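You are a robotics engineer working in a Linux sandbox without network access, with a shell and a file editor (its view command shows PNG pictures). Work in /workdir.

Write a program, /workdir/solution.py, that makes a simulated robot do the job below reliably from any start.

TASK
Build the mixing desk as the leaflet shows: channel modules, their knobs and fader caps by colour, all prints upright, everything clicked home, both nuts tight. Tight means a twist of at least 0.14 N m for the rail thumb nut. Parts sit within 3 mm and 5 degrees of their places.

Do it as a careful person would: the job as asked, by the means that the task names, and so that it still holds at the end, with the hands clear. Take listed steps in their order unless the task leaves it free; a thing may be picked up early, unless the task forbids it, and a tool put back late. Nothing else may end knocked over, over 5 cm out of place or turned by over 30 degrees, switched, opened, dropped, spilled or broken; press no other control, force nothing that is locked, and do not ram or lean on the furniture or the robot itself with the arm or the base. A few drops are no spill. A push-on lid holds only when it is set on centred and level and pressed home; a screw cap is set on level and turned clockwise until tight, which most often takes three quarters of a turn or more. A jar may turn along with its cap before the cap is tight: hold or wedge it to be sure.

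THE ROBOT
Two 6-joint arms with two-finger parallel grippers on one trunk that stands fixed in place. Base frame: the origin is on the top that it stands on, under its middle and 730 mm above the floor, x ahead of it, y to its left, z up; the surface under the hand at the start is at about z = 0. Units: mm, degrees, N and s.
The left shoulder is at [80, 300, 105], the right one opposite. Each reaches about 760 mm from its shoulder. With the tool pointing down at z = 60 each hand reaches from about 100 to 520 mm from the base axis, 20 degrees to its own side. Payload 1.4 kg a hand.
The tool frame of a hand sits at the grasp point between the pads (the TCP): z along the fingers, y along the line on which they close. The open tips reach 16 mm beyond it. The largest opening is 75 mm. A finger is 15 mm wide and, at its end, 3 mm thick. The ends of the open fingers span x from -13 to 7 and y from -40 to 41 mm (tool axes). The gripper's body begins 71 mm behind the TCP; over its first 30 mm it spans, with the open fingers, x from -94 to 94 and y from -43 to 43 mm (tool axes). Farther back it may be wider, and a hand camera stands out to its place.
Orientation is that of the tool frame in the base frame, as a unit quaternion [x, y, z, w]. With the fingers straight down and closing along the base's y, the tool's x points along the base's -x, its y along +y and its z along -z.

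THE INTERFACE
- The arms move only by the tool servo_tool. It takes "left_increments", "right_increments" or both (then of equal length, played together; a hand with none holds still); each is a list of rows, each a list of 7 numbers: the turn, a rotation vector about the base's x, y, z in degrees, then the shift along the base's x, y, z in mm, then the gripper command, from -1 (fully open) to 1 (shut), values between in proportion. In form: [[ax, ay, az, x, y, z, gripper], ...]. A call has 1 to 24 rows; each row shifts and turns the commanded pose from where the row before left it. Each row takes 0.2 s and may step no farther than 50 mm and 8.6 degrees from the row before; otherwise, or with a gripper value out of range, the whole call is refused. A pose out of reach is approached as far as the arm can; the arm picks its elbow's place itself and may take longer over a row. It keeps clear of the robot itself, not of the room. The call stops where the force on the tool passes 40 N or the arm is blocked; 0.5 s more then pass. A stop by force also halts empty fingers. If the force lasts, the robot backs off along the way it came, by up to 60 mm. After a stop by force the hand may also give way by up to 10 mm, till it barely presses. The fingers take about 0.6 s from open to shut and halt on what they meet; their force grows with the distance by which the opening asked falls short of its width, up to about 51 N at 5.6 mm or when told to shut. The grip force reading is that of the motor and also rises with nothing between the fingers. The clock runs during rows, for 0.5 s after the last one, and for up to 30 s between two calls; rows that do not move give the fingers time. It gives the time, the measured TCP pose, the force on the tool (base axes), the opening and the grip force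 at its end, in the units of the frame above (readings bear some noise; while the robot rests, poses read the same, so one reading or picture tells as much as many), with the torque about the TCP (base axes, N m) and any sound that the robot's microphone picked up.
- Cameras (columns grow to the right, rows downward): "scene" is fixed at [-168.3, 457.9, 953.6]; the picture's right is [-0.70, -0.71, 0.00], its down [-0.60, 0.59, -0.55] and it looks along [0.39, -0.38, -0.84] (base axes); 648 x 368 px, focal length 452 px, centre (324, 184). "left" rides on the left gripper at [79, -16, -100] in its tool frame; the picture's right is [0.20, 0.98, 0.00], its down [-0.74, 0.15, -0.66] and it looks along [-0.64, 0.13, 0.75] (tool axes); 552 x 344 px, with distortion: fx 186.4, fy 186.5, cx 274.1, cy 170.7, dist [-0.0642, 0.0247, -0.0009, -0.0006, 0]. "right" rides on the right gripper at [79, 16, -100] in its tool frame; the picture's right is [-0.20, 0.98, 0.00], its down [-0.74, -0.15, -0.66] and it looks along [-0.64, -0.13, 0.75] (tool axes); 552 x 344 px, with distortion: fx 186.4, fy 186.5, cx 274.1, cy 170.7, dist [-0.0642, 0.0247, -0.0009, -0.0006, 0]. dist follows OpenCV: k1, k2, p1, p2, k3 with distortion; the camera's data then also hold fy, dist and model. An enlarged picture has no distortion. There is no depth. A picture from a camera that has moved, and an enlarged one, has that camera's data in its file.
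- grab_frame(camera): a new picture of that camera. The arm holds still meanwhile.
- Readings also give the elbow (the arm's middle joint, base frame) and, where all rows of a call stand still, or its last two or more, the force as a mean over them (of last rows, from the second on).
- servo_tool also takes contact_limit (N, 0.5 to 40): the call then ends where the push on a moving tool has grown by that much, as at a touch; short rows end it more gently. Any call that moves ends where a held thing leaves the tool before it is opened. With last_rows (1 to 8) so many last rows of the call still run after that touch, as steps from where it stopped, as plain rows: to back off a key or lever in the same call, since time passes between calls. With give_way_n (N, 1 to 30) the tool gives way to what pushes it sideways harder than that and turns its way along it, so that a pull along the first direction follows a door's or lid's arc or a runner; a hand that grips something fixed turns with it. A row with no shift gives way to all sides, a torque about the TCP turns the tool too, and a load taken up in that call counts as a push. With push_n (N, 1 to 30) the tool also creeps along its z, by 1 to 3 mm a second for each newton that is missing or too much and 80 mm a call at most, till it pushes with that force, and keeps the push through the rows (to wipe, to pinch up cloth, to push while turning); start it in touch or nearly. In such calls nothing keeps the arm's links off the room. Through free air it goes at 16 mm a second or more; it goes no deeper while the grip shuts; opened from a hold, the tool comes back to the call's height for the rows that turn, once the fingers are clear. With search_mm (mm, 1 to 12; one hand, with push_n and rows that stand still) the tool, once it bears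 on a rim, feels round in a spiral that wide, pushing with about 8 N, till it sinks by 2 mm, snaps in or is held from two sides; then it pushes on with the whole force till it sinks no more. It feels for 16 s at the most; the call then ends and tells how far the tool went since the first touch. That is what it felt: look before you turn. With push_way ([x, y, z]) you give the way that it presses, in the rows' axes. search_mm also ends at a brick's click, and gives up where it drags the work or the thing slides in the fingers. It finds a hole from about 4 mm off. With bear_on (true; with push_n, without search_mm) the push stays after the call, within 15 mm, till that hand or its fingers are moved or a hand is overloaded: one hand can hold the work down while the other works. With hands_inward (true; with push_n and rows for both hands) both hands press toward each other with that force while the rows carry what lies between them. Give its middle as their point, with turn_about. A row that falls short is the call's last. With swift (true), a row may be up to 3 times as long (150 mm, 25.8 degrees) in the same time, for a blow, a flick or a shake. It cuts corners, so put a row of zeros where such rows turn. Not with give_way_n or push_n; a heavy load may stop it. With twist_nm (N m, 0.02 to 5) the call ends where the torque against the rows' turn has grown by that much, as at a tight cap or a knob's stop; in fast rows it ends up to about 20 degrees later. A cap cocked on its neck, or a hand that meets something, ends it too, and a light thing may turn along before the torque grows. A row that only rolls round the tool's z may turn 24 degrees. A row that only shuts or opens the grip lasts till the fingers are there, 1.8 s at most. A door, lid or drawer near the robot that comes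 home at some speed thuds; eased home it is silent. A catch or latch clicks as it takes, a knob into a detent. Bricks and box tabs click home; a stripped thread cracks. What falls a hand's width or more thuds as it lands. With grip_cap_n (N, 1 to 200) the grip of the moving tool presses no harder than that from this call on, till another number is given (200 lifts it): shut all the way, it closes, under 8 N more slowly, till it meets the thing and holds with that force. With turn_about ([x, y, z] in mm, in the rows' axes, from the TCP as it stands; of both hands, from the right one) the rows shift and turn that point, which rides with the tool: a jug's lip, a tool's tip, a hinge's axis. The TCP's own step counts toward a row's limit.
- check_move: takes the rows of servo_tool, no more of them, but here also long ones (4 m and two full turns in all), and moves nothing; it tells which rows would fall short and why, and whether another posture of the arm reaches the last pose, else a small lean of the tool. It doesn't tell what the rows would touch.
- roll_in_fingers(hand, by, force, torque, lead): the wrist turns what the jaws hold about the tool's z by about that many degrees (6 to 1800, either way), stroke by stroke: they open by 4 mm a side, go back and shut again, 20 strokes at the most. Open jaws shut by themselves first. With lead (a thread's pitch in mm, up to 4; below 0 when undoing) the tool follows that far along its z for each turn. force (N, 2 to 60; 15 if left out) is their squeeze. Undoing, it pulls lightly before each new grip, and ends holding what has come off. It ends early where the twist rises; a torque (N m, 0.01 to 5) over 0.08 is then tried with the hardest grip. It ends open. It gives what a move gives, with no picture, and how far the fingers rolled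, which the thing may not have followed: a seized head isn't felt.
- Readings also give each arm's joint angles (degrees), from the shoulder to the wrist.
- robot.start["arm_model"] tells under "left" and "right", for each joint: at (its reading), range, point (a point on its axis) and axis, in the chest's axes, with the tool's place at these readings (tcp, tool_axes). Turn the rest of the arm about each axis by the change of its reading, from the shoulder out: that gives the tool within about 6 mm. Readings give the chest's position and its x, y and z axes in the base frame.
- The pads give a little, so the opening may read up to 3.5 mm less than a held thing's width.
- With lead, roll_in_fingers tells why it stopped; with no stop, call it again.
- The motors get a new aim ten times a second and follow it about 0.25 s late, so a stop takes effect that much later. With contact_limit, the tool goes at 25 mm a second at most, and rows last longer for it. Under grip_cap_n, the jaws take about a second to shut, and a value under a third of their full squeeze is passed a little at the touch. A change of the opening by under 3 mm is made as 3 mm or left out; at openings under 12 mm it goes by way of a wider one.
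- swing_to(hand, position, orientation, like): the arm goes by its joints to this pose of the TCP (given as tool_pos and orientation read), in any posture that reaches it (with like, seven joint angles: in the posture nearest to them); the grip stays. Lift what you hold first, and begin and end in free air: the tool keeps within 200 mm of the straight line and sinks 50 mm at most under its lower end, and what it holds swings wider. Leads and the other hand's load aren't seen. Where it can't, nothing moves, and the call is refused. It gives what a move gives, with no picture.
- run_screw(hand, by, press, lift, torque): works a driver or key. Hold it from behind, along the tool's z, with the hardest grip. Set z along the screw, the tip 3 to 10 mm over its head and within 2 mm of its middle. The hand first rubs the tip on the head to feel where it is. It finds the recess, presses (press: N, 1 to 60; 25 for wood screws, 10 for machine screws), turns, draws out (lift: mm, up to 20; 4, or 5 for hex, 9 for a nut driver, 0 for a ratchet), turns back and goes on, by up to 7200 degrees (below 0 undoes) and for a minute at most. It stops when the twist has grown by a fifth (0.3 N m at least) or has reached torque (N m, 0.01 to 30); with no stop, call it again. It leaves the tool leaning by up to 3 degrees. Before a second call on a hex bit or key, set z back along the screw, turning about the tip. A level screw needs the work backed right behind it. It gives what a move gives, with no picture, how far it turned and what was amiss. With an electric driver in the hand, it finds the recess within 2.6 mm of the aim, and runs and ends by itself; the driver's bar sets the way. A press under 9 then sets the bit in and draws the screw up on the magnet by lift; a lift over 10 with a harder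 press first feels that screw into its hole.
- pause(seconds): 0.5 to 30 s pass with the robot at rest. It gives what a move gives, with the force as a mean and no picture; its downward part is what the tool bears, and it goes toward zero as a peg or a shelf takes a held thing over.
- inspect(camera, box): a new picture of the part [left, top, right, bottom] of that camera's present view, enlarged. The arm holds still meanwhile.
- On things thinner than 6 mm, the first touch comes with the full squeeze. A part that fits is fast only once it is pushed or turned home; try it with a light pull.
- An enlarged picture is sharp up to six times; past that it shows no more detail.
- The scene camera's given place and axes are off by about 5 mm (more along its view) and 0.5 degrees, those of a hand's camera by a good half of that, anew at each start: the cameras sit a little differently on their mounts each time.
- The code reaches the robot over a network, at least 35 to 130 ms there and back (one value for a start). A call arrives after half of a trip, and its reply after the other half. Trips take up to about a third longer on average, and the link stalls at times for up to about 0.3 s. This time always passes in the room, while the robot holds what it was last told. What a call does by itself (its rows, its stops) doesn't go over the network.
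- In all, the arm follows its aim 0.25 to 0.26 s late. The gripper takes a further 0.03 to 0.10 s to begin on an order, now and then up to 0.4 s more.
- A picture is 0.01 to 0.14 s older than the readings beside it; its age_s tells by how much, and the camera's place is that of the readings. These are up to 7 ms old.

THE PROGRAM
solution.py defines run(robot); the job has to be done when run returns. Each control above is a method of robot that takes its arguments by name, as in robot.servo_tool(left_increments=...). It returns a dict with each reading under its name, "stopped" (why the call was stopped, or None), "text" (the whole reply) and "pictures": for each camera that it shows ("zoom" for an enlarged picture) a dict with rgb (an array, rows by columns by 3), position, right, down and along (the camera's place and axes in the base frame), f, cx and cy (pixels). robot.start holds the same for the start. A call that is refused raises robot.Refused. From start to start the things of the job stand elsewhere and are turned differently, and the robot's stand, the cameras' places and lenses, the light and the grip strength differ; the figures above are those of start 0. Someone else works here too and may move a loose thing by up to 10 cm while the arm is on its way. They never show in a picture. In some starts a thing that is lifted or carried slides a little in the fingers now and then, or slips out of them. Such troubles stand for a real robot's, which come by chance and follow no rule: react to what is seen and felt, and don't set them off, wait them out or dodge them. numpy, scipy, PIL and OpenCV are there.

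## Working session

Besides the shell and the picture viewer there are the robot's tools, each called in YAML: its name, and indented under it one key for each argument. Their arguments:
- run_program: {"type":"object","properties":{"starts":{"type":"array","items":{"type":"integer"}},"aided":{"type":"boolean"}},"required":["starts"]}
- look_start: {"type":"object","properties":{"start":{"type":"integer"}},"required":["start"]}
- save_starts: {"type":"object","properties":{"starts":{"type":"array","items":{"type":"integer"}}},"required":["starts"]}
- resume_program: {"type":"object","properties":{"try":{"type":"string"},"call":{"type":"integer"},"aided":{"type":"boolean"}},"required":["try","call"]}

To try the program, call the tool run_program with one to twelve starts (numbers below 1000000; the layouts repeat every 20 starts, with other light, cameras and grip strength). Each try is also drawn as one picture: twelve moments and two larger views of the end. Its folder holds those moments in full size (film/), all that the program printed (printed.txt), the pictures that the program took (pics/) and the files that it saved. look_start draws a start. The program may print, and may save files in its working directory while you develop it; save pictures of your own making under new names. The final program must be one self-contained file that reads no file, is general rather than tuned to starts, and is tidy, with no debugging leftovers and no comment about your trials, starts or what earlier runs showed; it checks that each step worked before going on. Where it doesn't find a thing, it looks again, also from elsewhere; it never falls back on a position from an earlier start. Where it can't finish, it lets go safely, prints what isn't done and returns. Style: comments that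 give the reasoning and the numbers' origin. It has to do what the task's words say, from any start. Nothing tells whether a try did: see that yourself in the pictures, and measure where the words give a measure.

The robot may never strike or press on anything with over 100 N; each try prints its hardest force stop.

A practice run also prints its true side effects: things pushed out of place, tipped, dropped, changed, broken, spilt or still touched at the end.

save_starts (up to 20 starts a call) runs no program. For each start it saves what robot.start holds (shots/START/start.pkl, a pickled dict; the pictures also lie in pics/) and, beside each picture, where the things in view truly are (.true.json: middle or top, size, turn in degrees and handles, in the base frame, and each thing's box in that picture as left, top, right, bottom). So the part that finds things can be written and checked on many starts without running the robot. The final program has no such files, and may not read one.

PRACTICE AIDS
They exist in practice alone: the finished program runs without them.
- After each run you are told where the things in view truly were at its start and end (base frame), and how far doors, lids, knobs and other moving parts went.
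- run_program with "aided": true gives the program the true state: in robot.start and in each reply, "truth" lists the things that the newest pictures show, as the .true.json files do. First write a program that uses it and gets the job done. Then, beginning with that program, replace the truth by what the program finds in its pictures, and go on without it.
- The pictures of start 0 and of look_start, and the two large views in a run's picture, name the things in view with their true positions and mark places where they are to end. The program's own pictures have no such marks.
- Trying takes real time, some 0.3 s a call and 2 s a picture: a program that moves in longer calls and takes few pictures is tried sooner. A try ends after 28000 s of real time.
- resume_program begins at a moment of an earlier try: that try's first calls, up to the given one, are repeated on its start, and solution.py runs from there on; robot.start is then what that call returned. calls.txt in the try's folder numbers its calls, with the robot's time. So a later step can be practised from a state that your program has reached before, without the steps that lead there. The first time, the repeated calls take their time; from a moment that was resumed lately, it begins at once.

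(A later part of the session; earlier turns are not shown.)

```bash
cd /workdir; cat src/70_job.py
```

```text
# --------------------------------------------------------------------------
# Picking, fitting and putting down
# --------------------------------------------------------------------------

# How far a part may sit off its expected place in the fingers (tool axes): as it is
# taken, and once that has been seen.
SNUG, FIRM = leeway((1, 2, 1), (1, 0.8, 1)), leeway(0.3, 0.15)
# The joints' friction shows as up to 5 N, so TOUCH is a sure sign of contact. PROBE
# gets a part past the chamfer of its hole. PULL is well short of the desk's weight.
TOUCH, PROBE, PULL = 6.5, 12.0, 12.0
# A part is lined up this far above its seat's rim.
HOVER = 3.0
# How often a part is set on before it is put down and taken anew.
TRIES = 8
# The twist (N m) to give a nut. The job asks for 0.14, friction adds up to 0.1 to the
# reading, and the fingers would slip at 0.5. It grows by 0.04 in a step of a stroke.
WRENCH, STROKE_STEP = 0.3, 12
# How often a part is taken up before the job is given up.
GOES = 20


def likeliest(misses):
    """How far off its place in the pictures a hole most likely is, given where it is not.

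    The pictures err by about 0.8 mm, and a hole catches what comes within 1.2 mm.
    """
    holes = 0.8 * CHANCE[:, :2]

    def caught(points):
        return np.exp(-(norm(holes[:, None] - points) / 1.2) ** 2)

    odds = np.prod(1 - 0.9 * caught(np.reshape(misses, (-1, 2))), axis=1)
    return holes[(odds @ caught(holes)).argmax()]


class Job(Planner):
    """Builds the desk. While a part is held, self.arm is the arm that holds it."""

    def __init__(self, robot):
        super().__init__(robot, kit())
        self.arm = self.width = self.held = self.doubt = self.clicks = self.lifted = None

    def pick(self, part, whim):
        """Look at the part from just above, since it may have been moved, and take it."""
        for _ in range(3):
            (_, arm, tool, width, direct), before = self.choose(part, whim), part.T
            arm.span = open_for(width)
            self.go(arm, arm.joints(backed(tool, way_out(part, inv(before) @ tool))))
            if not self.inspect(arm, part):
                raise Setback("it is no longer where it was")
            step = step_of(part.T @ inv(before), part.middle)
            if norm(step[:3]) < 6 and norm(step[3:]) < 9:
                break
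        else:
            raise Setback("its place stays unclear")
        tool = part.T @ inv(before) @ tool
        self.reach(arm, tool, way_out(part, inv(part.T) @ tool))
        # The fingers will push the part to their middle.
        taken = inv(arm.tool) @ part.T
        self.held = at(0, place(inv(tool) @ part.T)[1] - place(taken)[1], 0) @ taken
        self.arm, self.width, self.doubt, self.clicks = arm, width, SNUG ** 2, arm.clicks
        self.lifted = False
        arm.grip(0)
        self.check_grip()
        self.lifted = True
        arm.lower(-part.lift)
        self.look_at_load(part)
        return direct

    def reach(self, arm, tool, distance):
        """Come in along the fingers, lined up before their tips pass the part."""
        arm.settle(backed(tool, distance - 3), 2.0)
        arm.glide(tool)
        arm.settle(tool, 1.2)

    def check_grip(self):
        # The pads give, so that the opening reads up to 3.5 mm less than the width.
        if not -4 < self.arm.opening - self.width < 2.5:
            raise Setback("it is not between the fingers as it should be")

    def fit_load(self, part, view):
        """Fits of the held part: about where it was in the fingers, and as if it had slid.

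        A picture cannot tell a slide along its line of sight from a small part's blur,
        so slides are taken to go mostly downwards, and to stay between the pads.
        """
        self.check_grip()
        tool, aside = self.arm.tool, part.shape.radius / 10
        axes, down = np.kron(np.eye(2), tool[:3, :3]), np.r_[0, 0, 0, tool[2, :3] * (4, 0, 4)]
        sliding = leeway((2, 10, 2), (aside, 0.8, aside)) ** 2 + np.outer(down, down)
        fits = [fit([(part.shape, tool @ self.held)], view, axes @ np.linalg.cholesky(doubt))
                for doubt in (self.doubt + FIRM ** 2, sliding)]
        return [found._replace(T=inv(tool) @ found.T, covariance=axes.T @ found.covariance @ axes)
                for found in fits]

    def look_at_load(self, part):
        """See from close by how the part sits in the fingers."""
        arm = self.arm
        view = arm.look(self.things(but=part), apply(arm.tool @ self.held, part.shape.centre),
                        part.shape.radius + 15)
        firm, slid = self.fit_load(part, view)
        found = slid if slid.score > firm.score + 0.1 and merit(slid) > merit(firm) else firm
        if found.score < part.least_score - 0.15:
            raise Setback("it is not to be seen between the fingers")
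        self.held, self.doubt = found.T, found.covariance
        arm.load = balls(apply(self.held, part.skin[::3]), 2)

    def look_at_desk(self, arm, view):
        """Fit the desk. Where it shows poorly, the calibration has to do."""
        near, far = (self.fit_desk(view, spread) for spread in (arm.spread(), leeway(1.5, 5)))
        desk = far if far.score > max(near.score + 0.05, 0.6) else near
        if desk.score > 0.4:
            return desk
        # Chance alone meets up to a third of the edges.
        if desk.score < 0.33 and desk.length > 600:
            raise Setback("the desk is not where it was")
        return desk._replace(T=HERE, information=np.zeros((6, 6)))

    def locate(self, part):
        """Where the held part is on the desk. The picture that shows the desk is too coarse
        for a knob or cap over its own colour, so it is only asked whether the part has slid."""
        arm = self.arm
        view = arm.look([], apply(arm.tool @ self.held, part.shape.centre), 75)
        firm, slid = self.fit_load(part, view)
        if firm.score < max(slid.score - 0.08, part.least_score - 0.15):
            self.look_at_load(part)
        part.T = arm.tool @ self.held
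        arm.anchor(view, self.look_at_desk(arm, view))
        return arm.tool @ self.held

    def set_on(self, part, seat):
        """Line the part up above a seat by pictures, then move it just past the rim.

        Each move errs by about 0.6 mm and the seats forgive about 1.4 mm, so
        there is no use in lining up more finely than to a millimetre.
        """
        above = at(0, 0, part.entry + HOVER) @ seat
        for round_ in range(8):
            T = self.locate(part)
            off = apply(T, part.feet) - apply(above, part.feet)
            if (norm(off[:, :2]).max() < 0.9 + 0.05 * round_ and abs(off[:, 2]).max() < 2
                    and angle_between(T[:3, 2], Z) < 1.5):
                break
            self.arm.glide(above @ inv(self.held), gain=0.9)
        self.arm.glide(at(0, 0, -HOVER - 2) @ above @ inv(self.held), gain=0.9)

    @property
    def clicked(self):
        return self.arm.clicks > self.clicks

    def touch(self, limit=TOUCH):
        """Go down in short steps till the part pushes back."""
        for _ in range(50):
            if self.clicked or self.arm.force[2] > limit:
                break
            self.arm.lower(min(1.5 + (limit - self.arm.force[2]) / 4, 5))

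    def press(self, part, limit):
        """Press straight down over its feet, harder step by step, till it clicks. Friction
        may swallow a good deal of the force asked for, so it is the reading that counts."""
        asked = max(self.arm.force[2], TOUCH)
        while not self.clicked and self.arm.force[2] < limit - 1.5 and asked < 1.5 * limit + 6:
            asked += np.clip(limit + 1 - self.arm.force[2], 2.5, 5)
            self.arm.bear(asked, apply(self.held, part.feet).mean(0))

    def draw_out(self, by):
        """Lift the part off or out of its seat, without pulling the desk along."""
        arm, goal = self.arm, at(0, 0, by) @ self.arm.tool
        arm.relax()
        for _ in range(int(by / 3) + 3):
            left = place(goal)[2] - place(arm.tool)[2]
            if left < 1.5:
                break
            arm.lower(-min(left, 6))
            if arm.force[2] < -PULL:
                arm.relax()
                raise Setback("it is stuck")

    def touched(self, rise, part):
        """A rim of known height shows the part to be so much higher than it seemed. That tells
        its distance from the camera, which the pictures leave in doubt."""
        step, self.doubt = heighten(self.doubt + FIRM ** 2, self.arm.tool[2, :3], rise, 0.6)
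        self.held = nudge(step, apply(self.held, part.shape.centre)) @ self.held

    def insert(self, part, seat):
        """Feel the part into its seat; a push fit is then pushed on till it clicks."""
        rim, misses, jams = place(seat)[2] + part.entry, [], 0
        while len(misses) < TRIES and jams < 2:
            self.set_on(part, at(likeliest(misses), 0) @ seat)
            self.touch()
            self.press(part, min(PROBE, part.push))
            if self.clicked:
                return
            T = self.locate(part)
            misses.append((place(T) - place(seat))[:2])
            depth = rim - place(T)[2]
            # On the rim it may seem up to 4 mm deep, by its chamfer and the picture's error.
            if depth > min(0.4 * (part.entry - part.thread), 4.5):
                self.press(part, part.push)
                if self.clicked or not part.push:
                    return
            if depth < 0.55 * part.entry:
                self.touched(depth, part)
            else:
                jams += 1
            self.draw_out(rim + HOVER + 2 - place(self.arm.tool @ self.held)[2])
        raise Setback("it does not go in")

    def let_go(self, part):
        """Open and draw back along the fingers."""
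        arm, part.T = self.arm, self.arm.tool @ self.held
        self.arm, arm.load = None, arm.load[:0]
        arm.grip(open_for(self.width))
        arm.glide(backed(arm.tool, way_out(part, inv(self.held))))

    def find_on_desk(self, arm, part):
        """Fit a part that should be in its seat, against the desk in the same picture."""
        view = arm.look([], part.middle, 75)
        desk = self.look_at_desk(arm, view)
        others = [(shape, desk.T @ T) for shape, T in self.things(but=part)]
        found = fit([(part.shape, desk.T @ part.T)], view.behind(others), leeway(2, 1.5))
        arm.anchor(view, desk)
        return found._replace(T=inv(desk.T) @ found.T)

    def near_seat(self, arm, part, rise=0):
        """Whether a picture shows it in its seat, or up to a rise above, as well as the job asks."""
        found = self.find_on_desk(arm, part)
        off = apply(found.T, part.shape.centre) - apply(part.seat, part.shape.centre)
        return (found.score > part.least_score - 0.15 and norm(off[:2]) < 2.5
                and -3 < off[2] < 2 + rise and angle_between(found.T[:3, 2], Z) < 5)

    def seat(self, part, tool):
        arm, seat = self.arm, part.seat @ inv(part.goal) @ tool @ self.held
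        self.go(arm, arm.joints(at(0, 0, part.lift - 3) @ tool), but=part)
        try:
            self.insert(part, seat)
        finally:
            # Only the click tells that a push fit is home; no picture is fine enough.
            part.seated = part.done = bool(part.push) and self.clicked
        arm.relax()
        self.let_go(part)
        part.T = at(0, 0, part.thread) @ seat
        if not (part.done or self.near_seat(arm, part, part.thread)):
            raise Setback("it does not sit in its seat")
        part.seated, part.done = True, not part.thread

    def put_down(self, part, tool):
        arm = self.arm
        self.go(arm, arm.joints(at(0, 0, part.lift) @ tool), but=part)
        arm.glide(at(0, 0, 2) @ tool)
        self.touch(TOUCH - 2)
        arm.relax()
        arm.lower(-1)
        self.let_go(part)
        part.forget(nearby=True)
        part.layovers += 1

    def carry(self, part, direct, whim=0):
        """Take the held part to its seat, or to a place where it can be held better."""
        arm, hold = self.arm, inv(self.held)
        cost, tools = self.seating(arm, self.room(arm, but=part), part,
                                   Holds(hold[None], np.array([self.width]), None), reserve=0)
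        if not (direct and np.isfinite(cost[0])):
            detour = self.layover(arm, part, hold, self.width, *self.outlook(part, 0))
            if detour.cost < cost[0] + whim:
                return self.put_down(part, detour.tool)
        if not np.isfinite(cost[0] + whim):
            raise Setback("there is no place to take it to")
        self.seat(part, tools[0])

    # The nuts

    def stroke(self, part):
        """The arm and the tool's poses for the longest easy clockwise turn of a nut."""
        holds = part.holds.T[part.holds.cost == 0]
        # Held at this height, the pads are on the knurl all the way down the thread.
        tools = at(0, 0, 2.5) @ part.seat @ turn(Z, np.arange(0, -360, -STROKE_STEP)) @ holds[:, None]
        offers = []
        for arm in self.arms:
            cost = self.posture_cost(arm, tools)
            able = np.isfinite(cost)
            cost[able] += self.crowding(arm, self.room(arm, but=part), tools[able],
                                        np.full(able.sum(), part.holds.width[0]))
            way_in = self.posture_cost(arm, backed(tools, BACK))
            for hold, first in np.argwhere(np.isfinite(way_in)):
                run = np.roll(np.arange(cost.shape[1]), -first)
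                run = run[:np.argmin(np.r_[cost[hold, run] < 4, False])]
                if len(run) > 3:
                    offers.append((len(run) - 2 * cost[hold, run].mean(), arm, tools[hold, run]))
        if not offers:
            raise Setback("no hand can turn it")
        return max(offers, key=lambda offer: offer[0])[1:]

    def wind(self, arm, path):
        """Turn through joint angles; from where the twist rises go on in short steps, reading
        it at rest. Returns whether it has reached WRENCH."""
        with contextlib.suppress(Setback):
            arm.play(path, swift=True, twist_nm=0.15)
        left = path[np.argmin(norm(path - arm.q)) + 1:]
        for q in left:
            if arm.torque[2] > WRENCH or norm(arm.force) > 20:
                break
            arm.play([q], rest=3, swift=True)
        return arm.torque[2] > WRENCH

    def tighten(self, part):
        """Run a nut down its thread stroke by stroke, till it is tight on the rail."""
        arm, tools = self.stroke(part)
        opening = open_for(part.holds.width[0])
        arm.span = opening
        self.go(arm, arm.joints(backed(tools[0], BACK)))
        if not self.near_seat(arm, part, part.thread):
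            part.seated = False
            raise Setback("it is not on its stud")
        self.reach(arm, tools[0], BACK)
        # Sinking by more than the pitch gives a light push, so that the thread takes.
        sunk = tools.copy()
        sunk[:, 2, 3] -= np.linspace(1, 2.5, len(tools))
        forth, back = arm.joints(sunk), arm.joints(tools[::-1])
        tight = False
        # The thread is some seven turns long.
        for _ in range(10 * 360 // (STROKE_STEP * (len(tools) - 1))):
            arm.grip(0)
            tight = arm.opening > 15 and self.wind(arm, forth)
            arm.grip(opening)
            arm.play(back[np.argmin(norm(back - arm.q)):], swift=True)
            if tight:
                break
        arm.glide(backed(tools[0], BACK))
        part.T = part.seat if tight else part.T
        part.done = tight and self.near_seat(arm, part)
        if not part.done:
            raise Setback("it does not come tight on the rail")

    # The whole job

    def rescue(self, part):
        """Get rid of what is held without dropping it: on a free spot if the arm can get
        there, else where it is."""
        arm = self.arm
        if arm.opening > 4 and self.lifted and not part.seated:
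            with contextlib.suppress(Setback):
                self.draw_out(place(part.goal)[2] + part.lift - place(arm.tool @ self.held)[2])
                return self.carry(part, False, np.inf)
        stranded = self.arm and arm.opening > 4 and not part.seated
        with contextlib.suppress(Setback):
            if stranded:
                self.touch(TOUCH - 2)
        with contextlib.suppress(Setback):
            if self.arm:
                arm.relax()
                self.let_go(part)
        self.arm, arm.load = None, arm.load[:0]
        if stranded:
            part.suppose(part.T)
        elif not part.seated:
            part.forget()

    def recover(self, part):
        """After a setback: empty the hand, draw it back, and look whether the desk is still
        in its place."""
        if self.arm:
            self.rescue(part)
        elif not part.seated:
            part.forget(nearby=True)
        for arm in self.arms:
            if not self.parked(arm) and place(arm.tool)[2] < 60:
                with contextlib.suppress(Setback):
                    arm.grip(max(arm.span, arm.opening + 6))
                    arm.glide(backed(arm.tool, 20))
        self.check_desk()

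    def fit_part(self, part, whim):
        """One go at a part."""
        if not part.seated:
            self.find(part)
            if whim:
                # What seems to be in the way may have been moved, or misread.
                for near in [p for p in self.parts if p.T is not None and not p.seated
                             and norm(p.middle - part.middle) < 80]:
                    self.confirm(near, 1)
                self.find(part)
            self.carry(part, self.pick(part, whim))
        if part.seated and not part.done:
            self.tighten(part)

    def build(self):
        self.find_desk()
        for arm in self.arms:
            self.calibrate(arm)
        self.survey(self.parts, np.zeros(3), (300, 600), SEARCHES[:2])
        self.assemble()

    def assemble(self):
        for part in self.parts:
            setbacks = 0
            for _ in range(GOES):
                if part.done:
                    break
                try:
                    self.fit_part(part, 0.7 * max(setbacks - 1, 0))
                except Setback as why:
                    print(f"{part.name}: {why}")
                    setbacks += 1
                    self.recover(part)
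            if not part.done:
                raise Setback(f"the {part.name} could not be fitted")
            self.furnish()


def run(robot):
    job = Job(robot)
    try:
        job.build()
    except Setback as why:
        print(f"Giving up: {why}")
    for arm in job.arms:
        with contextlib.suppress(Setback):
            job.park(arm)
    left = [part.name for part in job.parts if not part.done]
    print(f"Not done: {', '.join(left)}" if left else "The desk is built.")
```

```bash
cd /workdir; cat src/45_parts.py src/50_bench.py
```

```text
# --------------------------------------------------------------------------
# The parts
# --------------------------------------------------------------------------

HALF_TURNS = (turn(X, 180), turn(Y, 180), turn(Z, 180))
# Between two pictures the camera's own pose is off by about DRIFT. Far from the desk,
# where the calibration is less sure, or after a nudge, a part may seem as far as ASTRAY.
DRIFT, ASTRAY = leeway(0.4, 1.0), leeway((2, 2, 5), (7, 7, 2.5))
# How far a part that rests on a known surface may be from its pose in the map.
RESTING = leeway((0.6, 0.6, 3), (2, 2, 1))

Holds = namedtuple("Holds", "T width cost")


def heighten(doubt, up, by, accuracy):
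    """The likeliest step, and the covariance left, once a thing is found so much higher."""
    row = np.r_[0, 0, 0, up]
    gain = doubt @ row / (row @ doubt @ row + accuracy ** 2)
    return gain * by, doubt - np.outer(gain, row @ doubt)


class Part:
    """A part of the kit, its seat and what is known of where it is.

    Each kind sets:
    same      turns that leave it as it is
    alike     turns that leave only its body's outline about as it is
    rests     turns from upright into the ways it can lie on a flat top, best first
    carded    whether it plugs in by a card, and so ends just where it should
    stands    whether upright is one of these, or needs a rack or a lucky balance
    lean      how far off a rest it may be let go and still fall into it
    pinches   where to hold it: the point between the pads, their axis, the width, a cost
    depths    how far the fingertips may pass that point, each with a cost
    entry     the way from where it first meets its seat till it is home
    feet      the points that have to meet their holes
    push      the most force (N) to push it home with, or 0 if it is no push fit
    thread    how much of the entry has to be screwed
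    slides    how much of the entry it may slide by itself
    """

    same, alike, rests = (HERE,), HALF_TURNS, (HERE,)
    # Push fits take up to 30 N; at 40 N the robot would back off.
    holder, least_score, long, push, thread, slides = None, 0.62, False, 31, 0, 0
    carded, stands, lean, depths = False, True, 24, ((4, 0), (1.5, 0.5), (-1, 1.5))

    def __init__(self, name, shape, seat, tone="metal"):
        self.name, self.shape, self.seat, self.tone = name, shape, seat, tone
        self.skin = np.vstack([s.skin(4) for s in shape.solids])
        self.T, self.doubt, self.evidence, self.last_seen = None, None, None, np.zeros(3)
        # While it has not been seen, the arms keep clear of where it is likely to be.
        self.likely = self.holder
        # A nut is seated once it is on its stud, but done only when it is tight.
        self.seated = self.done = False
        # How often it has been put down, and from which sides it has been looked at.
        self.layovers, self.bearings = 0, []

    @property
    def middle(self):
        return apply(self.T, self.shape.centre)

    @property
    def goal(self):
        """How far the hand has to be able to take it."""
        return at(0, 0, self.thread + self.slides) @ self.seat

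    @property
    def lift(self):
        """How far to raise it, to be clear of its seat or of what it lay on."""
        return self.entry - self.thread - self.slides + 15

    @property
    def flips(self):
        middle = self.shape.centre
        return np.array([at(middle) @ R @ at(-middle) for R in (HERE, *self.alike)])

    def holds(self):
        """Tool poses in its frame at which only the pads touch it, with widths and costs."""
        holds = []
        for middle, axis, width, cost in self.pinches:
            hand = hand_balls(round(width + 2), 1)
            sideways = at(middle) @ nudge(np.r_[swing(Y, axis), 0, 0, 0])
            for flip, angle, (depth, toll) in itertools.product(
                    (0,) if isinstance(self, Round) else (0, 180), range(0, 360, 10), self.depths):
                T = sideways @ turn(Y, angle) @ turn(Z, flip) @ at(0, 0, depth - TIP)
                if (self.shape.gaps(apply(T, hand[:, :3])) - hand[:, 3] / 2).min() > -0.5:
                    holds.append((T, width, cost + toll))
        return Holds(*(np.array(column) for column in zip(*holds)))

    def lying(self, R, middle):
        """Its pose when so turned, with its middle above a point of a flat top."""
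        T = R @ at(-self.shape.centre)
        return at(middle[:2], middle[2] - apply(T, self.skin)[:, 2].min()) @ T

    def credible(self, view, found, share=0.35):
        """Whether a fit is good, with at least that share of the part's upper half in view."""
        points = apply(found.T, self.skin)
        return (found.score > self.least_score
                and view.shows(points[points[:, 2] > points[:, 2].mean()]).mean() > share)

    def marked_down(self, view, found):
        """The fit with a lower score, by how much of its paint lies outside its outline."""
        if self.tone not in TONES or found.score < self.least_score:
            return found
        scale = view.focal[0] / norm(apply(found.T, self.shape.centre) - view.eye)
        outside = 1 - view.covered((solid, found.T) for solid in self.shape.solids)
        away = cv2.distanceTransform(outside, cv2.DIST_L2, 3) / scale
        paint = view.tones[self.tone] & (away < 8) & ((away == 0) | (view.taken == 0))
        patches = cv2.connectedComponents(paint.view(np.uint8))[1]
        own = away[np.isin(patches, patches[paint & (away == 0)])]
        return found._replace(score=found.score * (1 - 2 * (own > 1.5).sum() / (len(own) + 1)))

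    def wears_its_tone(self, view, T):
        inside = view.covered([(self.shape.solids[0], T)])
        colours = view.rgb[inside > 0]
        shares = {tone: mask.mean() for tone, mask in tones(colours[None]).items()}
        chief = max(shares, key=shares.get)
        if self.tone in shares:
            return chief == self.tone and shares[chief] > 0.03
        around = np.median(view.rgb[cv2.dilate(inside, disc(12)) > inside].max(1))
        grey = np.ptp(colours, axis=1) < 0.28 * colours.max(1)
        black = (colours.max(1) < 0.6 * around).mean()
        return shares[chief] < 0.2 and (black > 0.15 if self.tone == "black" else
                                        black < 0.3 and grey.mean() > 0.4)

    def suppose(self, T):
        """Begin anew from a rough pose."""
        self.T, self.doubt = T, leeway(5, 4) ** 2
        self.evidence, self.bearings = np.zeros(len(self.flips)), []

    def adopt(self, view, found, floor):
        """Begin anew from a first sighting."""
        self.suppose(found.T)
        self.bearings.append((view.eye - self.middle)[:2])
        # True sightings have a merit of 1.5 to 8 times the radius, shadows far less.
        if not self.study(view, floor) or self.evidence.max() < self.shape.radius:
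            self.T = None

    def forget(self, nearby=False):
        if self.T is not None:
            self.last_seen, self.likely, self.T = self.middle, self.T if nearby else None, None

    def study(self, view, floor):
        """Add what a picture tells of its pose and of which way round it is."""
        T, spread = self.T, np.linalg.cholesky(self.doubt + DRIFT ** 2)
        near, far = (fit([(self.shape, T)], view, within) for within in (spread, ASTRAY))
        if far.score > near.score + 0.05:
            T, spread = far.T, leeway(2, 2)
        first = T @ inv(self.flips[self.evidence.argmax()])
        fits = [self.marked_down(view, self.refit(view, first @ flip, spread, floor))
                for flip in self.flips]
        if not self.credible(view, max(fits, key=merit)):
            return False
        self.evidence += [merit(found) for found in fits]
        best = fits[self.evidence.argmax()]
        self.T, self.doubt = best.T, best.covariance
        return True

    def refit(self, view, T, spread, floor):
        """A picture tells little of a part's distance and lean; that it rests on something
        tells more. Only where that fits worse may it lean on what is not in the map."""
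        free = fit([(self.shape, T)], view, spread)
        resting = fit([(self.shape, self.settled(free.T, view.eye, floor))], view, RESTING)
        return resting if merit(resting) > 0.85 * merit(free) else free

    def settled(self, T, eye, floor):
        """The pose that it would sink into while its middle stays on the line of sight."""
        for _ in range(4):
            points, middle = apply(T, self.skin), apply(T, self.shape.centre)
            # The map makes things a little wider than they are.
            below = np.min([floor.height_at(points + 2 * aside) for aside in (X, Y, -X, -Y)], 0)
            # Each point rises with two leans (by degree) and with the middle.
            rises = np.c_[np.radians(np.cross(points - middle, Z))[:, :2], np.ones(len(points))]
            *leans, rise = linprog(Z, -rises, points[:, 2] - below,
                                   bounds=[(-6, 6), (-6, 6), (None, None)]).x
            shift = at_height(eye, middle - eye, middle[2] + rise) - middle
            T = nudge(np.r_[leans, 0, shift], middle) @ T
        return T

    @property
    def sure(self):
        """Whether it has shown clearly, and its prints and holes have told which way round
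        it is by 12 mm of edges. Four further looks have to do in any case."""
        second, best = np.sort(self.evidence)[-2:]
        return best > max(second + 12, 3.5 * self.shape.radius) or len(self.bearings) > 4


class Module(Part):
    # On a flat top it leans on its card; on its side it can be held only ahead of the card.
    rests, stands, lean, long = (HERE, *turn(X, (32.5, -32.5, 90, -90))), False, 16, True
    pinches = [((x, 0, 10), Y, 34.6, abs(x) / 30) for x in (-24, 0, 24)]
    pinches += [((x, 0, 9.85), Z, 19.7, 2) for x in (-50, 51)]
    carded, entry, feet = True, CARD_DEPTH, [(x, 0, -CARD_DEPTH) for x in (-35, 35)]


class Rail(Part):
    same, alike, rests = (HERE, turn(Z, 180)), (turn(Y, 90),), (HERE, turn(Y, -90))
    lean, long, depths = 32, True, ((4, 0), (0, 0.3), (-3.5, 1))
    pinches = [((0, y, 10), axis, width, abs(y) / 15)
               for y in (-20, 0, 20) for axis, width in ((X, 18), (Z, 20))]
    entry, feet, push = STUD_HEIGHT - TAB_HEIGHT, [(0, y, 0) for y in (-52, 52)], 0
    # The fingertips may meet the modules before it is quite down.
    slides = 7


class Round(Part):
    same, alike = turn(Z, np.arange(0, 360, 15)), (turn(X, 180),)
    rests, feet = turn(X, (0, 90, 180)), [(0, 0, 0)]


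class Knob(Round):
    entry = SHAFT_HEIGHT - KNOB_GAP

    @property
    def pinches(self):
        return [(self.shape.centre, Y, 2 * norm(self.shape.corners[:, :2]).mean(), 0)]


class Nut(Round):
    # It tips over its collar's edge at 40 degrees.
    lean, pinches = 16, [((0, 0, 9.2), Y, 21.8, 0)]
    entry, push, thread = STUD_HEIGHT - TAB_HEIGHT - RAIL_HEIGHT, 0, 6


class Aerial(Round):
    rests, stands, holder = turn(X, (0, 90)), False, at(AERIAL_BLOCK, BLOCK_TOP)
    pinches = [((0, 0, z), Y, 13.8 - z / 16, z / 60) for z in (25, 45, 60)]
    entry, feet = PLUG_DEPTH, [(0, 0, -PLUG_DEPTH)]


class Cap(Part):
    same, alike = (HERE, turn(Z, 180)), turn(X, (90, 180, 270))
    rests = (HERE, turn(X, 90), turn(Y, 90), turn(X, 180))
    pinches = [((0, 0, 8), Y, 15.6, 0), ((0, 0, 8), X, 23.6, 0.3), ((0, 0, 8), Z, 16, 1)]
    entry, feet = TANG_HEIGHT - CAP_GAP, [(x, 0, 0) for x in (-4, 4)]
    # It clicks at about 10 N; if it is stuck, much more would roll it off its tang.
    push = 17


class Battery(Part):
    rests = (HERE, *turn(Y, (33, -33, 90, -90)), *turn(X, (90, -90, 180)))
    stands, lean = False, 8
    # Lengthwise it leaves only 2.5 mm to each open finger.
    pinches = [((0, y, 14), X, 33.8, abs(y) / 30) for y in (-14, 0, 14)]
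    pinches += [((0, 0, 13), Y, 70, 7)] + [((0, y, 13), Z, 26, 3) for y in (-29, 29)]
    carded, entry, feet = True, CARD_DEPTH, [(0, y, -CARD_DEPTH) for y in (-20, 20)]


class Meter(Part):
    rests = (HERE, *turn(X, (23, -23, 90, -90)), *turn(Y, (90, -90, 180)))
    stands, lean = False, 16
    pinches = [((0, 0, 12), X, 38, 0), ((0, 0, 12), Y, 52, 0.3)]
    carded, entry, feet = True, CARD_DEPTH, [(x, 0, -CARD_DEPTH) for x in (-14, 14)]


def kit():
    """All parts, in the leaflet's order."""
    modules = [Module(f"{c} module", module_shape(c), at(SLOTS[c], 0), c) for c in PAINTS]
    rail = Rail("rail", rail_shape(), at(np.mean(STUDS, 0), TAB_HEIGHT))
    nut = nut_shape()
    nuts = [Nut(f"{side} nut", nut, at(stud, TAB_HEIGHT + RAIL_HEIGHT))
            for side, stud in zip(("left", "right"), STUDS)]
    knobs = [Knob(f"{m.tone} knob", knob_shape((8.9, 8.1), 17, 6.95, PAINTS[m.tone]),
                  m.seat @ at(GAIN_X, 0, MODULE_HEIGHT + KNOB_GAP), m.tone) for m in modules]
    caps = [Cap(f"{m.tone} fader cap", cap_shape(m.tone),
                m.seat @ at(FADER_X, 0, MODULE_HEIGHT + CAP_GAP), m.tone) for m in modules]
    master = Knob("master knob", knob_shape((17.2, 16), 20, 13.6, light=0), at(MASTER_SHAFT, KNOB_GAP))
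    # It is all mirror: its flanks take on the grey of the board.
    master.least_score = 0.5
    return [*modules, rail, *nuts, *knobs, *caps,
            Battery("battery", battery_shape(), at(BATTERY_SEAT, 0), "orange"),
            Meter("meter", meter_shape(), at(METER_SLOT, 0), "black"), master,
            Knob("phones knob", knob_shape((11.8, 10.9), 17, 9.25), at(PHONES_SHAFT, KNOB_GAP),
                 "black"),
            Aerial("aerial", aerial_shape(), at(AERIAL_SOCKET, 0.5), "black")]


# --------------------------------------------------------------------------
# The work place: finding the desk, calibrating against it, choosing views
# --------------------------------------------------------------------------

DESK, FURNITURE = desk_shape(), board_shape()
# The desk's dark grey top shows each camera's colour cast.
DESK_TOP, DESK_GREY = 10.0 * np.mgrid[-9:10, -13:14, :1].reshape(3, -1).T, (62, 65, 70)
# The leaflet on its easel, and the wall behind the board.
BACKDROP = Shape([Solid(rectangle((165.5, 344), (-184, 237), BOARD),
                        rectangle((307, 344), (-184, 237), 229)),
                  box((344, 400), (-900, 900), (TABLE, 700))], pitch=2000)
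# From an arm's foot: its plate and waist, and what it takes up when it is parked.
PEDESTAL = Shape([box((-36, 42), (-104, 104), (-115, -97)), drum((52, 52), (-115, 45), sides=12)],
                 pitch=400)
PARKED = Shape([box((-60, 340), (-60, 60), (-115, 380))], pitch=800)
PARKING = 70
# From the base frame: the mast between the arms.
MAST = Shape([drum((58, 58), (-10, 40), sides=12), drum((46, 46), (40, 90), sides=12),
              drum((32, 32), (90, 700), sides=12)], pitch=800)


def spot_desk(view, top):
    """A rough pose of the desk, whose top lies at about that height.

    The picture is laid flat and matched with the light marks on the desk. An
    uncalibrated camera is off by some degrees, so its lean is searched too.
    """
    cell, half = 2.5, 180
    bright = np.clip(view.rgb.max(-1), 0, 255).astype(np.uint8)
    marks = np.clip(bright - cv2.medianBlur(bright, 21).astype(np.float32), 0, 60)
    grid = cell * np.moveaxis(np.mgrid[-half:half, -half:half, :1][..., 0], 0, -1)
    ahead = view.eye + 200 * view.T[:3, 2]
    patterns = {}
    for yaw in range(-20, 21, 4):
        pattern = np.zeros((104, 124), np.float32)
        for mark in (m for m in DESK.marks if m.light >= 0):
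            ring = apply(turn(Z, yaw), mark.outline)[:, 1::-1] / cell + (62, 52)
            cv2.fillPoly(pattern, [np.rint(16 * ring).astype(np.int32)], 0.6 + 0.4 * mark.light,
                         shift=4)
        patterns[yaw] = cv2.GaussianBlur(pattern, (0, 0), 1.2)
    # Some grain keeps blank stretches from matching by chance.
    grain = np.random.default_rng(0).uniform(0, 8, grid.shape[:2]).astype(np.float32)
    guesses = []
    for pitch, roll, rise in itertools.product((-3.5, 0, 3.5), (-3.5, 0, 3.5), (-14, 0, 14)):
        plane = nudge(np.array([pitch, roll, 0, 0, 0, rise]), view.eye) @ at(ahead[:2], top)
        pixels = view.project(apply(plane, grid)).astype(np.float32)
        flat = cv2.GaussianBlur(cv2.remap(marks, pixels, None, cv2.INTER_LINEAR), (0, 0), 0.8)
        for yaw, pattern in patterns.items():
            _, match, _, (column, row) = cv2.minMaxLoc(
                cv2.matchTemplate(flat + grain, pattern, cv2.TM_CCOEFF_NORMED))
            guesses.append((match, plane @ at(grid[row + 52, column + 62]) @ turn(Z, yaw)))
    guesses.sort(key=lambda guess: -guess[0])
    best = max((fit([(DESK, T)], view, leeway(2, 6)) for _, T in guesses[:3]), key=merit)
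    # The slots repeat, so the match may be one slot off.
    return max((fit([(DESK, best.T @ at(0, aside, 0))], view, leeway(1.5, 4), np.zeros(3))
                for aside in (0, SLOT_PITCH, -SLOT_PITCH)), key=merit)


def good_desk(found, least=0.6):
    return found.score > least and found.length > 700


class Bench:
    """The two arms and all that is known to stand around them."""

    def __init__(self, robot, parts):
        self.arms = [Arm(robot, "left"), Arm(robot, "right")]
        self.parts, self.chance = parts, np.random.default_rng(1)
        self.fixtures, self.floor = [], None
        # The desk stands loose on its board; all is placed from where it stood at first.
        self.desk = HERE

    def in_reach(self, points):
        """Which places of the table a hand can get at."""
        feet = np.array([place(arm.stand)[:2] for arm in self.arms])
        near = norm(points[..., None, :2] - feet).min(-1) < 640
        return near & (points[..., 0] > feet[:, 0].mean() - 80) & (points[..., 0] < 315)

    def other(self, arm):
        return self.arms[arm is self.arms[0]]

    def furnish(self):
        feet = [arm.base(arm.errors) for arm in self.arms]
        mast = at((place(feet[0]) - place(feet[1])) / 2) @ feet[1]
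        mast[:3, :3] = self.arms[0].stand[:3, :3]
        self.fixtures = [(DESK, self.desk), (FURNITURE, HERE), (BACKDROP, HERE),
                         (MAST, mast @ at(-60, 0, -105)), *((PEDESTAL, F) for F in feet)]
        self.floor = Room(self.fixtures + [(p.shape, p.T) for p in self.parts if p.seated])

    def placed(self, but=None):
        return [(p.shape, p.T) for p in self.parts if p.T is not None and p is not but]

    def things(self, but=None):
        return self.fixtures + self.placed(but)

    def room(self, arm, but=None):
        """What an arm has to keep clear of while the other is parked."""
        other = self.other(arm)
        parked = other.base(other.errors) @ turn(Z, PARKING * other.sign)
        unseen = [(p.shape, p.likely) for p in self.parts if p.T is None and p.likely is not None]
        return Room([*self.placed(but), *unseen, (PARKED, parked)], self.floor)

    def parking(self, arm):
        return np.r_[PARKING * arm.sign, TUCKED[1:]]

    def parked(self, arm):
        return abs(arm.q - self.parking(arm)).max() < 3

    def park(self, arm):
        if not self.parked(arm):
            arm.travel(self.room(arm), self.parking(arm))

    def go(self, arm, goal, but=None):
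        self.park(self.other(arm))
        arm.travel(self.room(arm, but), goal)

    def attempt(self, arm, goal):
        """Go to a lookout, if a way can be found; there are always others to choose."""
        with contextlib.suppress(Setback):
            self.go(arm, goal)
            return True

    def viewpoint(self, arm, point, wish, distance, but=None):
        """The cheapest lookout that shows a point from about that far, and its cost.

        wish gives a further cost for joint angles and the places of the camera.
        """
        q = lookouts()
        C = arm.camera(q)
        local = apply(inv(C), point)
        slope = abs(local[:, :2] / np.maximum(local[:, 2:], 1) - (0, -0.1)) / (1.0, 0.6)
        steep = angle_between(place(C) - point, Z)
        cost = (slope.max(1) ** 2 + (steep / 35) ** 2 + ((norm(local) - distance) / 70) ** 2
                + abs(q - arm.q).max(1) / 150 + wish(q, place(C)) + 99 * (slope.max(1) > 1))
        best = np.argsort(cost)[:300]
        room, hand = self.room(arm, but), hand_balls(round(arm.span), arm.sign)
        above = np.r_[point[:2], max(point[2], room.height_at(point)) + 3]
        hidden = hand_shape(round(arm.span)).hides(
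            apply(arm.mount, local[best]), place(arm.mount), 10)
        fine = ~hidden & room.shows(above, place(C[best]))
        fine &= arm.clearance(room, q[best], hand) > 30
        return (cost[best][fine][0], q[best][fine][0]) if fine.any() else (np.inf, None)

    def visit(self, point, wish, distance, but=None):
        """Bring the better placed camera to look at a point; returns its arm, if any."""
        offers = []
        for arm in self.arms:
            cost, q = self.viewpoint(arm, point, wish, distance, but)
            offers.append((cost + 0.5 * self.parked(arm), q, arm))
        for _, q, arm in sorted(offers, key=lambda offer: offer[0]):
            if q is not None and self.attempt(arm, q):
                return arm

    def sweep(self, centre, size, margin):
        """Wide views that between them show a rectangle of the table, then a margin round it."""
        def outside(points):
            return norm(np.maximum(abs(points - centre)[:, :2] - np.divide(size, 2), 0))

        def whim(q, eyes):
            return self.chance.uniform(0, 1, len(q))

        cells = np.mgrid[-500:340:30, -890:900:30, :1].reshape(3, -1).T.astype(float)
        cells[:, 2] = self.floor.height_at(cells) + 8
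        cells = cells[self.in_reach(cells) & (self.floor.gaps(cells, np.zeros(1)) > 15)
                      & (cells[:, 2] < 10) & (outside(cells) < margin)]
        focus = place(min(self.arms, key=self.parked).tool)
        while len(cells):
            first = np.argmin(outside(cells) + 0.3 * norm(cells - focus))
            focus = cells[norm(cells - cells[first]) < 160].mean(0)
            arm = self.visit(focus, whim, 260)
            done = norm(cells - cells[first]) < 35
            if arm:
                view = arm.look(self.things())
                done |= view.shows_well(cells)
                yield arm, view
            cells = cells[~done]

    def find_desk(self):
        """Swing the drawn-in arms about until one sees the desk; from then on all is placed
        from it. Nothing is known yet of what stands where, so the hands go up first."""
        for arm in self.arms:
            arm.follow([arm.aim - 8 * SHOULDER, np.r_[arm.aim[0], TUCKED[1:]]])
        for waist, arm in itertools.product((-35, 0, -60, 30), self.arms):
            arm.follow([np.r_[waist * arm.sign, TUCKED[1:]]])
            desk = spot_desk(arm.look([]), -TABLE)
            arm.follow([self.parking(arm)])
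            if good_desk(desk):
                yaw = rotvec(desk.T)[2]
                for each in self.arms:
                    each.stand = inv(at(place(desk.T)[:2], -TABLE) @ turn(Z, yaw)) @ each.foot
                return self.furnish()
        raise Setback("the desk is not to be seen")

    def calibrate(self, arm):
        """Look at the desk in postures that differ as much as they can."""
        def novelty(q, eyes):
            apart = [norm((q - known) / (40, 25, 25, 25, 20, 60)) for known, *_ in arm.sightings]
            return self.chance.uniform(0, 1, len(q)) - 1.5 * np.min(apart or [0], 0)

        greys = []
        for _ in range(16):
            _, q = self.viewpoint(arm, np.zeros(3), novelty, 260)
            if q is None or not self.attempt(arm, q):
                continue
            view = arm.look(self.placed(), np.zeros(3), 150)
            desk = (fit([(DESK, HERE)], view, arm.spread(), np.zeros(3)) if arm.sightings
                    else spot_desk(view, 0))
            # Enlarged, the bare desk shows over 0.8 of its edges, and a false fit under 0.7.
            if arm.sightings and not good_desk(desk, 0.74):
                desk = spot_desk(view, 0)
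            if good_desk(desk, 0.74):
                # Once more from close by, so that the first guess does not pull on it.
                arm.learn(view, fit([(DESK, desk.T)], view, leeway(1, 3), np.zeros(3), False))
                greys.append(np.median(view.paint(apply(desk.T, DESK_TOP)), 0))
            if len(arm.sightings) >= 8:
                tint = np.median(unit(np.array(greys) / DESK_GREY), 0)
                arm.cast = tint / tint.mean()
                return self.furnish()
        raise Setback(f"the {arm.name} arm could not be calibrated")

    def fit_desk(self, view, spread, guess=HERE):
        """Fit the desk with the parts whose cards have clicked into it. The pose returned is
        the move by which they seem to lie off their places."""
        items, others = [(DESK, guess @ self.desk)], []
        for part in self.parts:
            if part.done and part.carded:
                items.append((part.shape, guess @ part.seat))
            elif part.T is not None:
                others.append((part.shape, guess @ part.T if part.seated else part.T))
        found = fit(items, view.behind(others), spread, np.zeros(3))
        return found._replace(T=found.T @ inv(self.desk))

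    def check_desk(self):
        """See whether the desk has been shifted, by up to 12 cm, and take its seats along."""
        middle = place(self.desk)
        arm = self.visit(middle, lambda q, eyes: 0, 260)
        if not arm:
            return
        view, spread = arm.look([], middle, 200), leeway((0.5, 0.5, 5), (10, 10, 2))
        found = self.fit_desk(view, spread)
        if not good_desk(found, 0.7):
            shifts = 24.0 * np.mgrid[-5:6, -5:6, :1].reshape(3, -1).T
            found = max((self.fit_desk(view, spread, at(s)) for s in shifts), key=merit)
        found = self.fit_desk(view, leeway(1, 4), found.T)
        step = step_of(found.T, middle) * (0, 0, 1, 1, 1, 0)
        # Anything less may as well be the calibration's error.
        if good_desk(found) and (norm(step[3:]) > 3 or abs(step[2]) > 0.7):
            move = nudge(step, middle)
            self.desk = move @ self.desk
            for part in self.parts:
                part.seat, part.T = move @ part.seat, move @ part.T if part.seated else part.T
            self.furnish()
```

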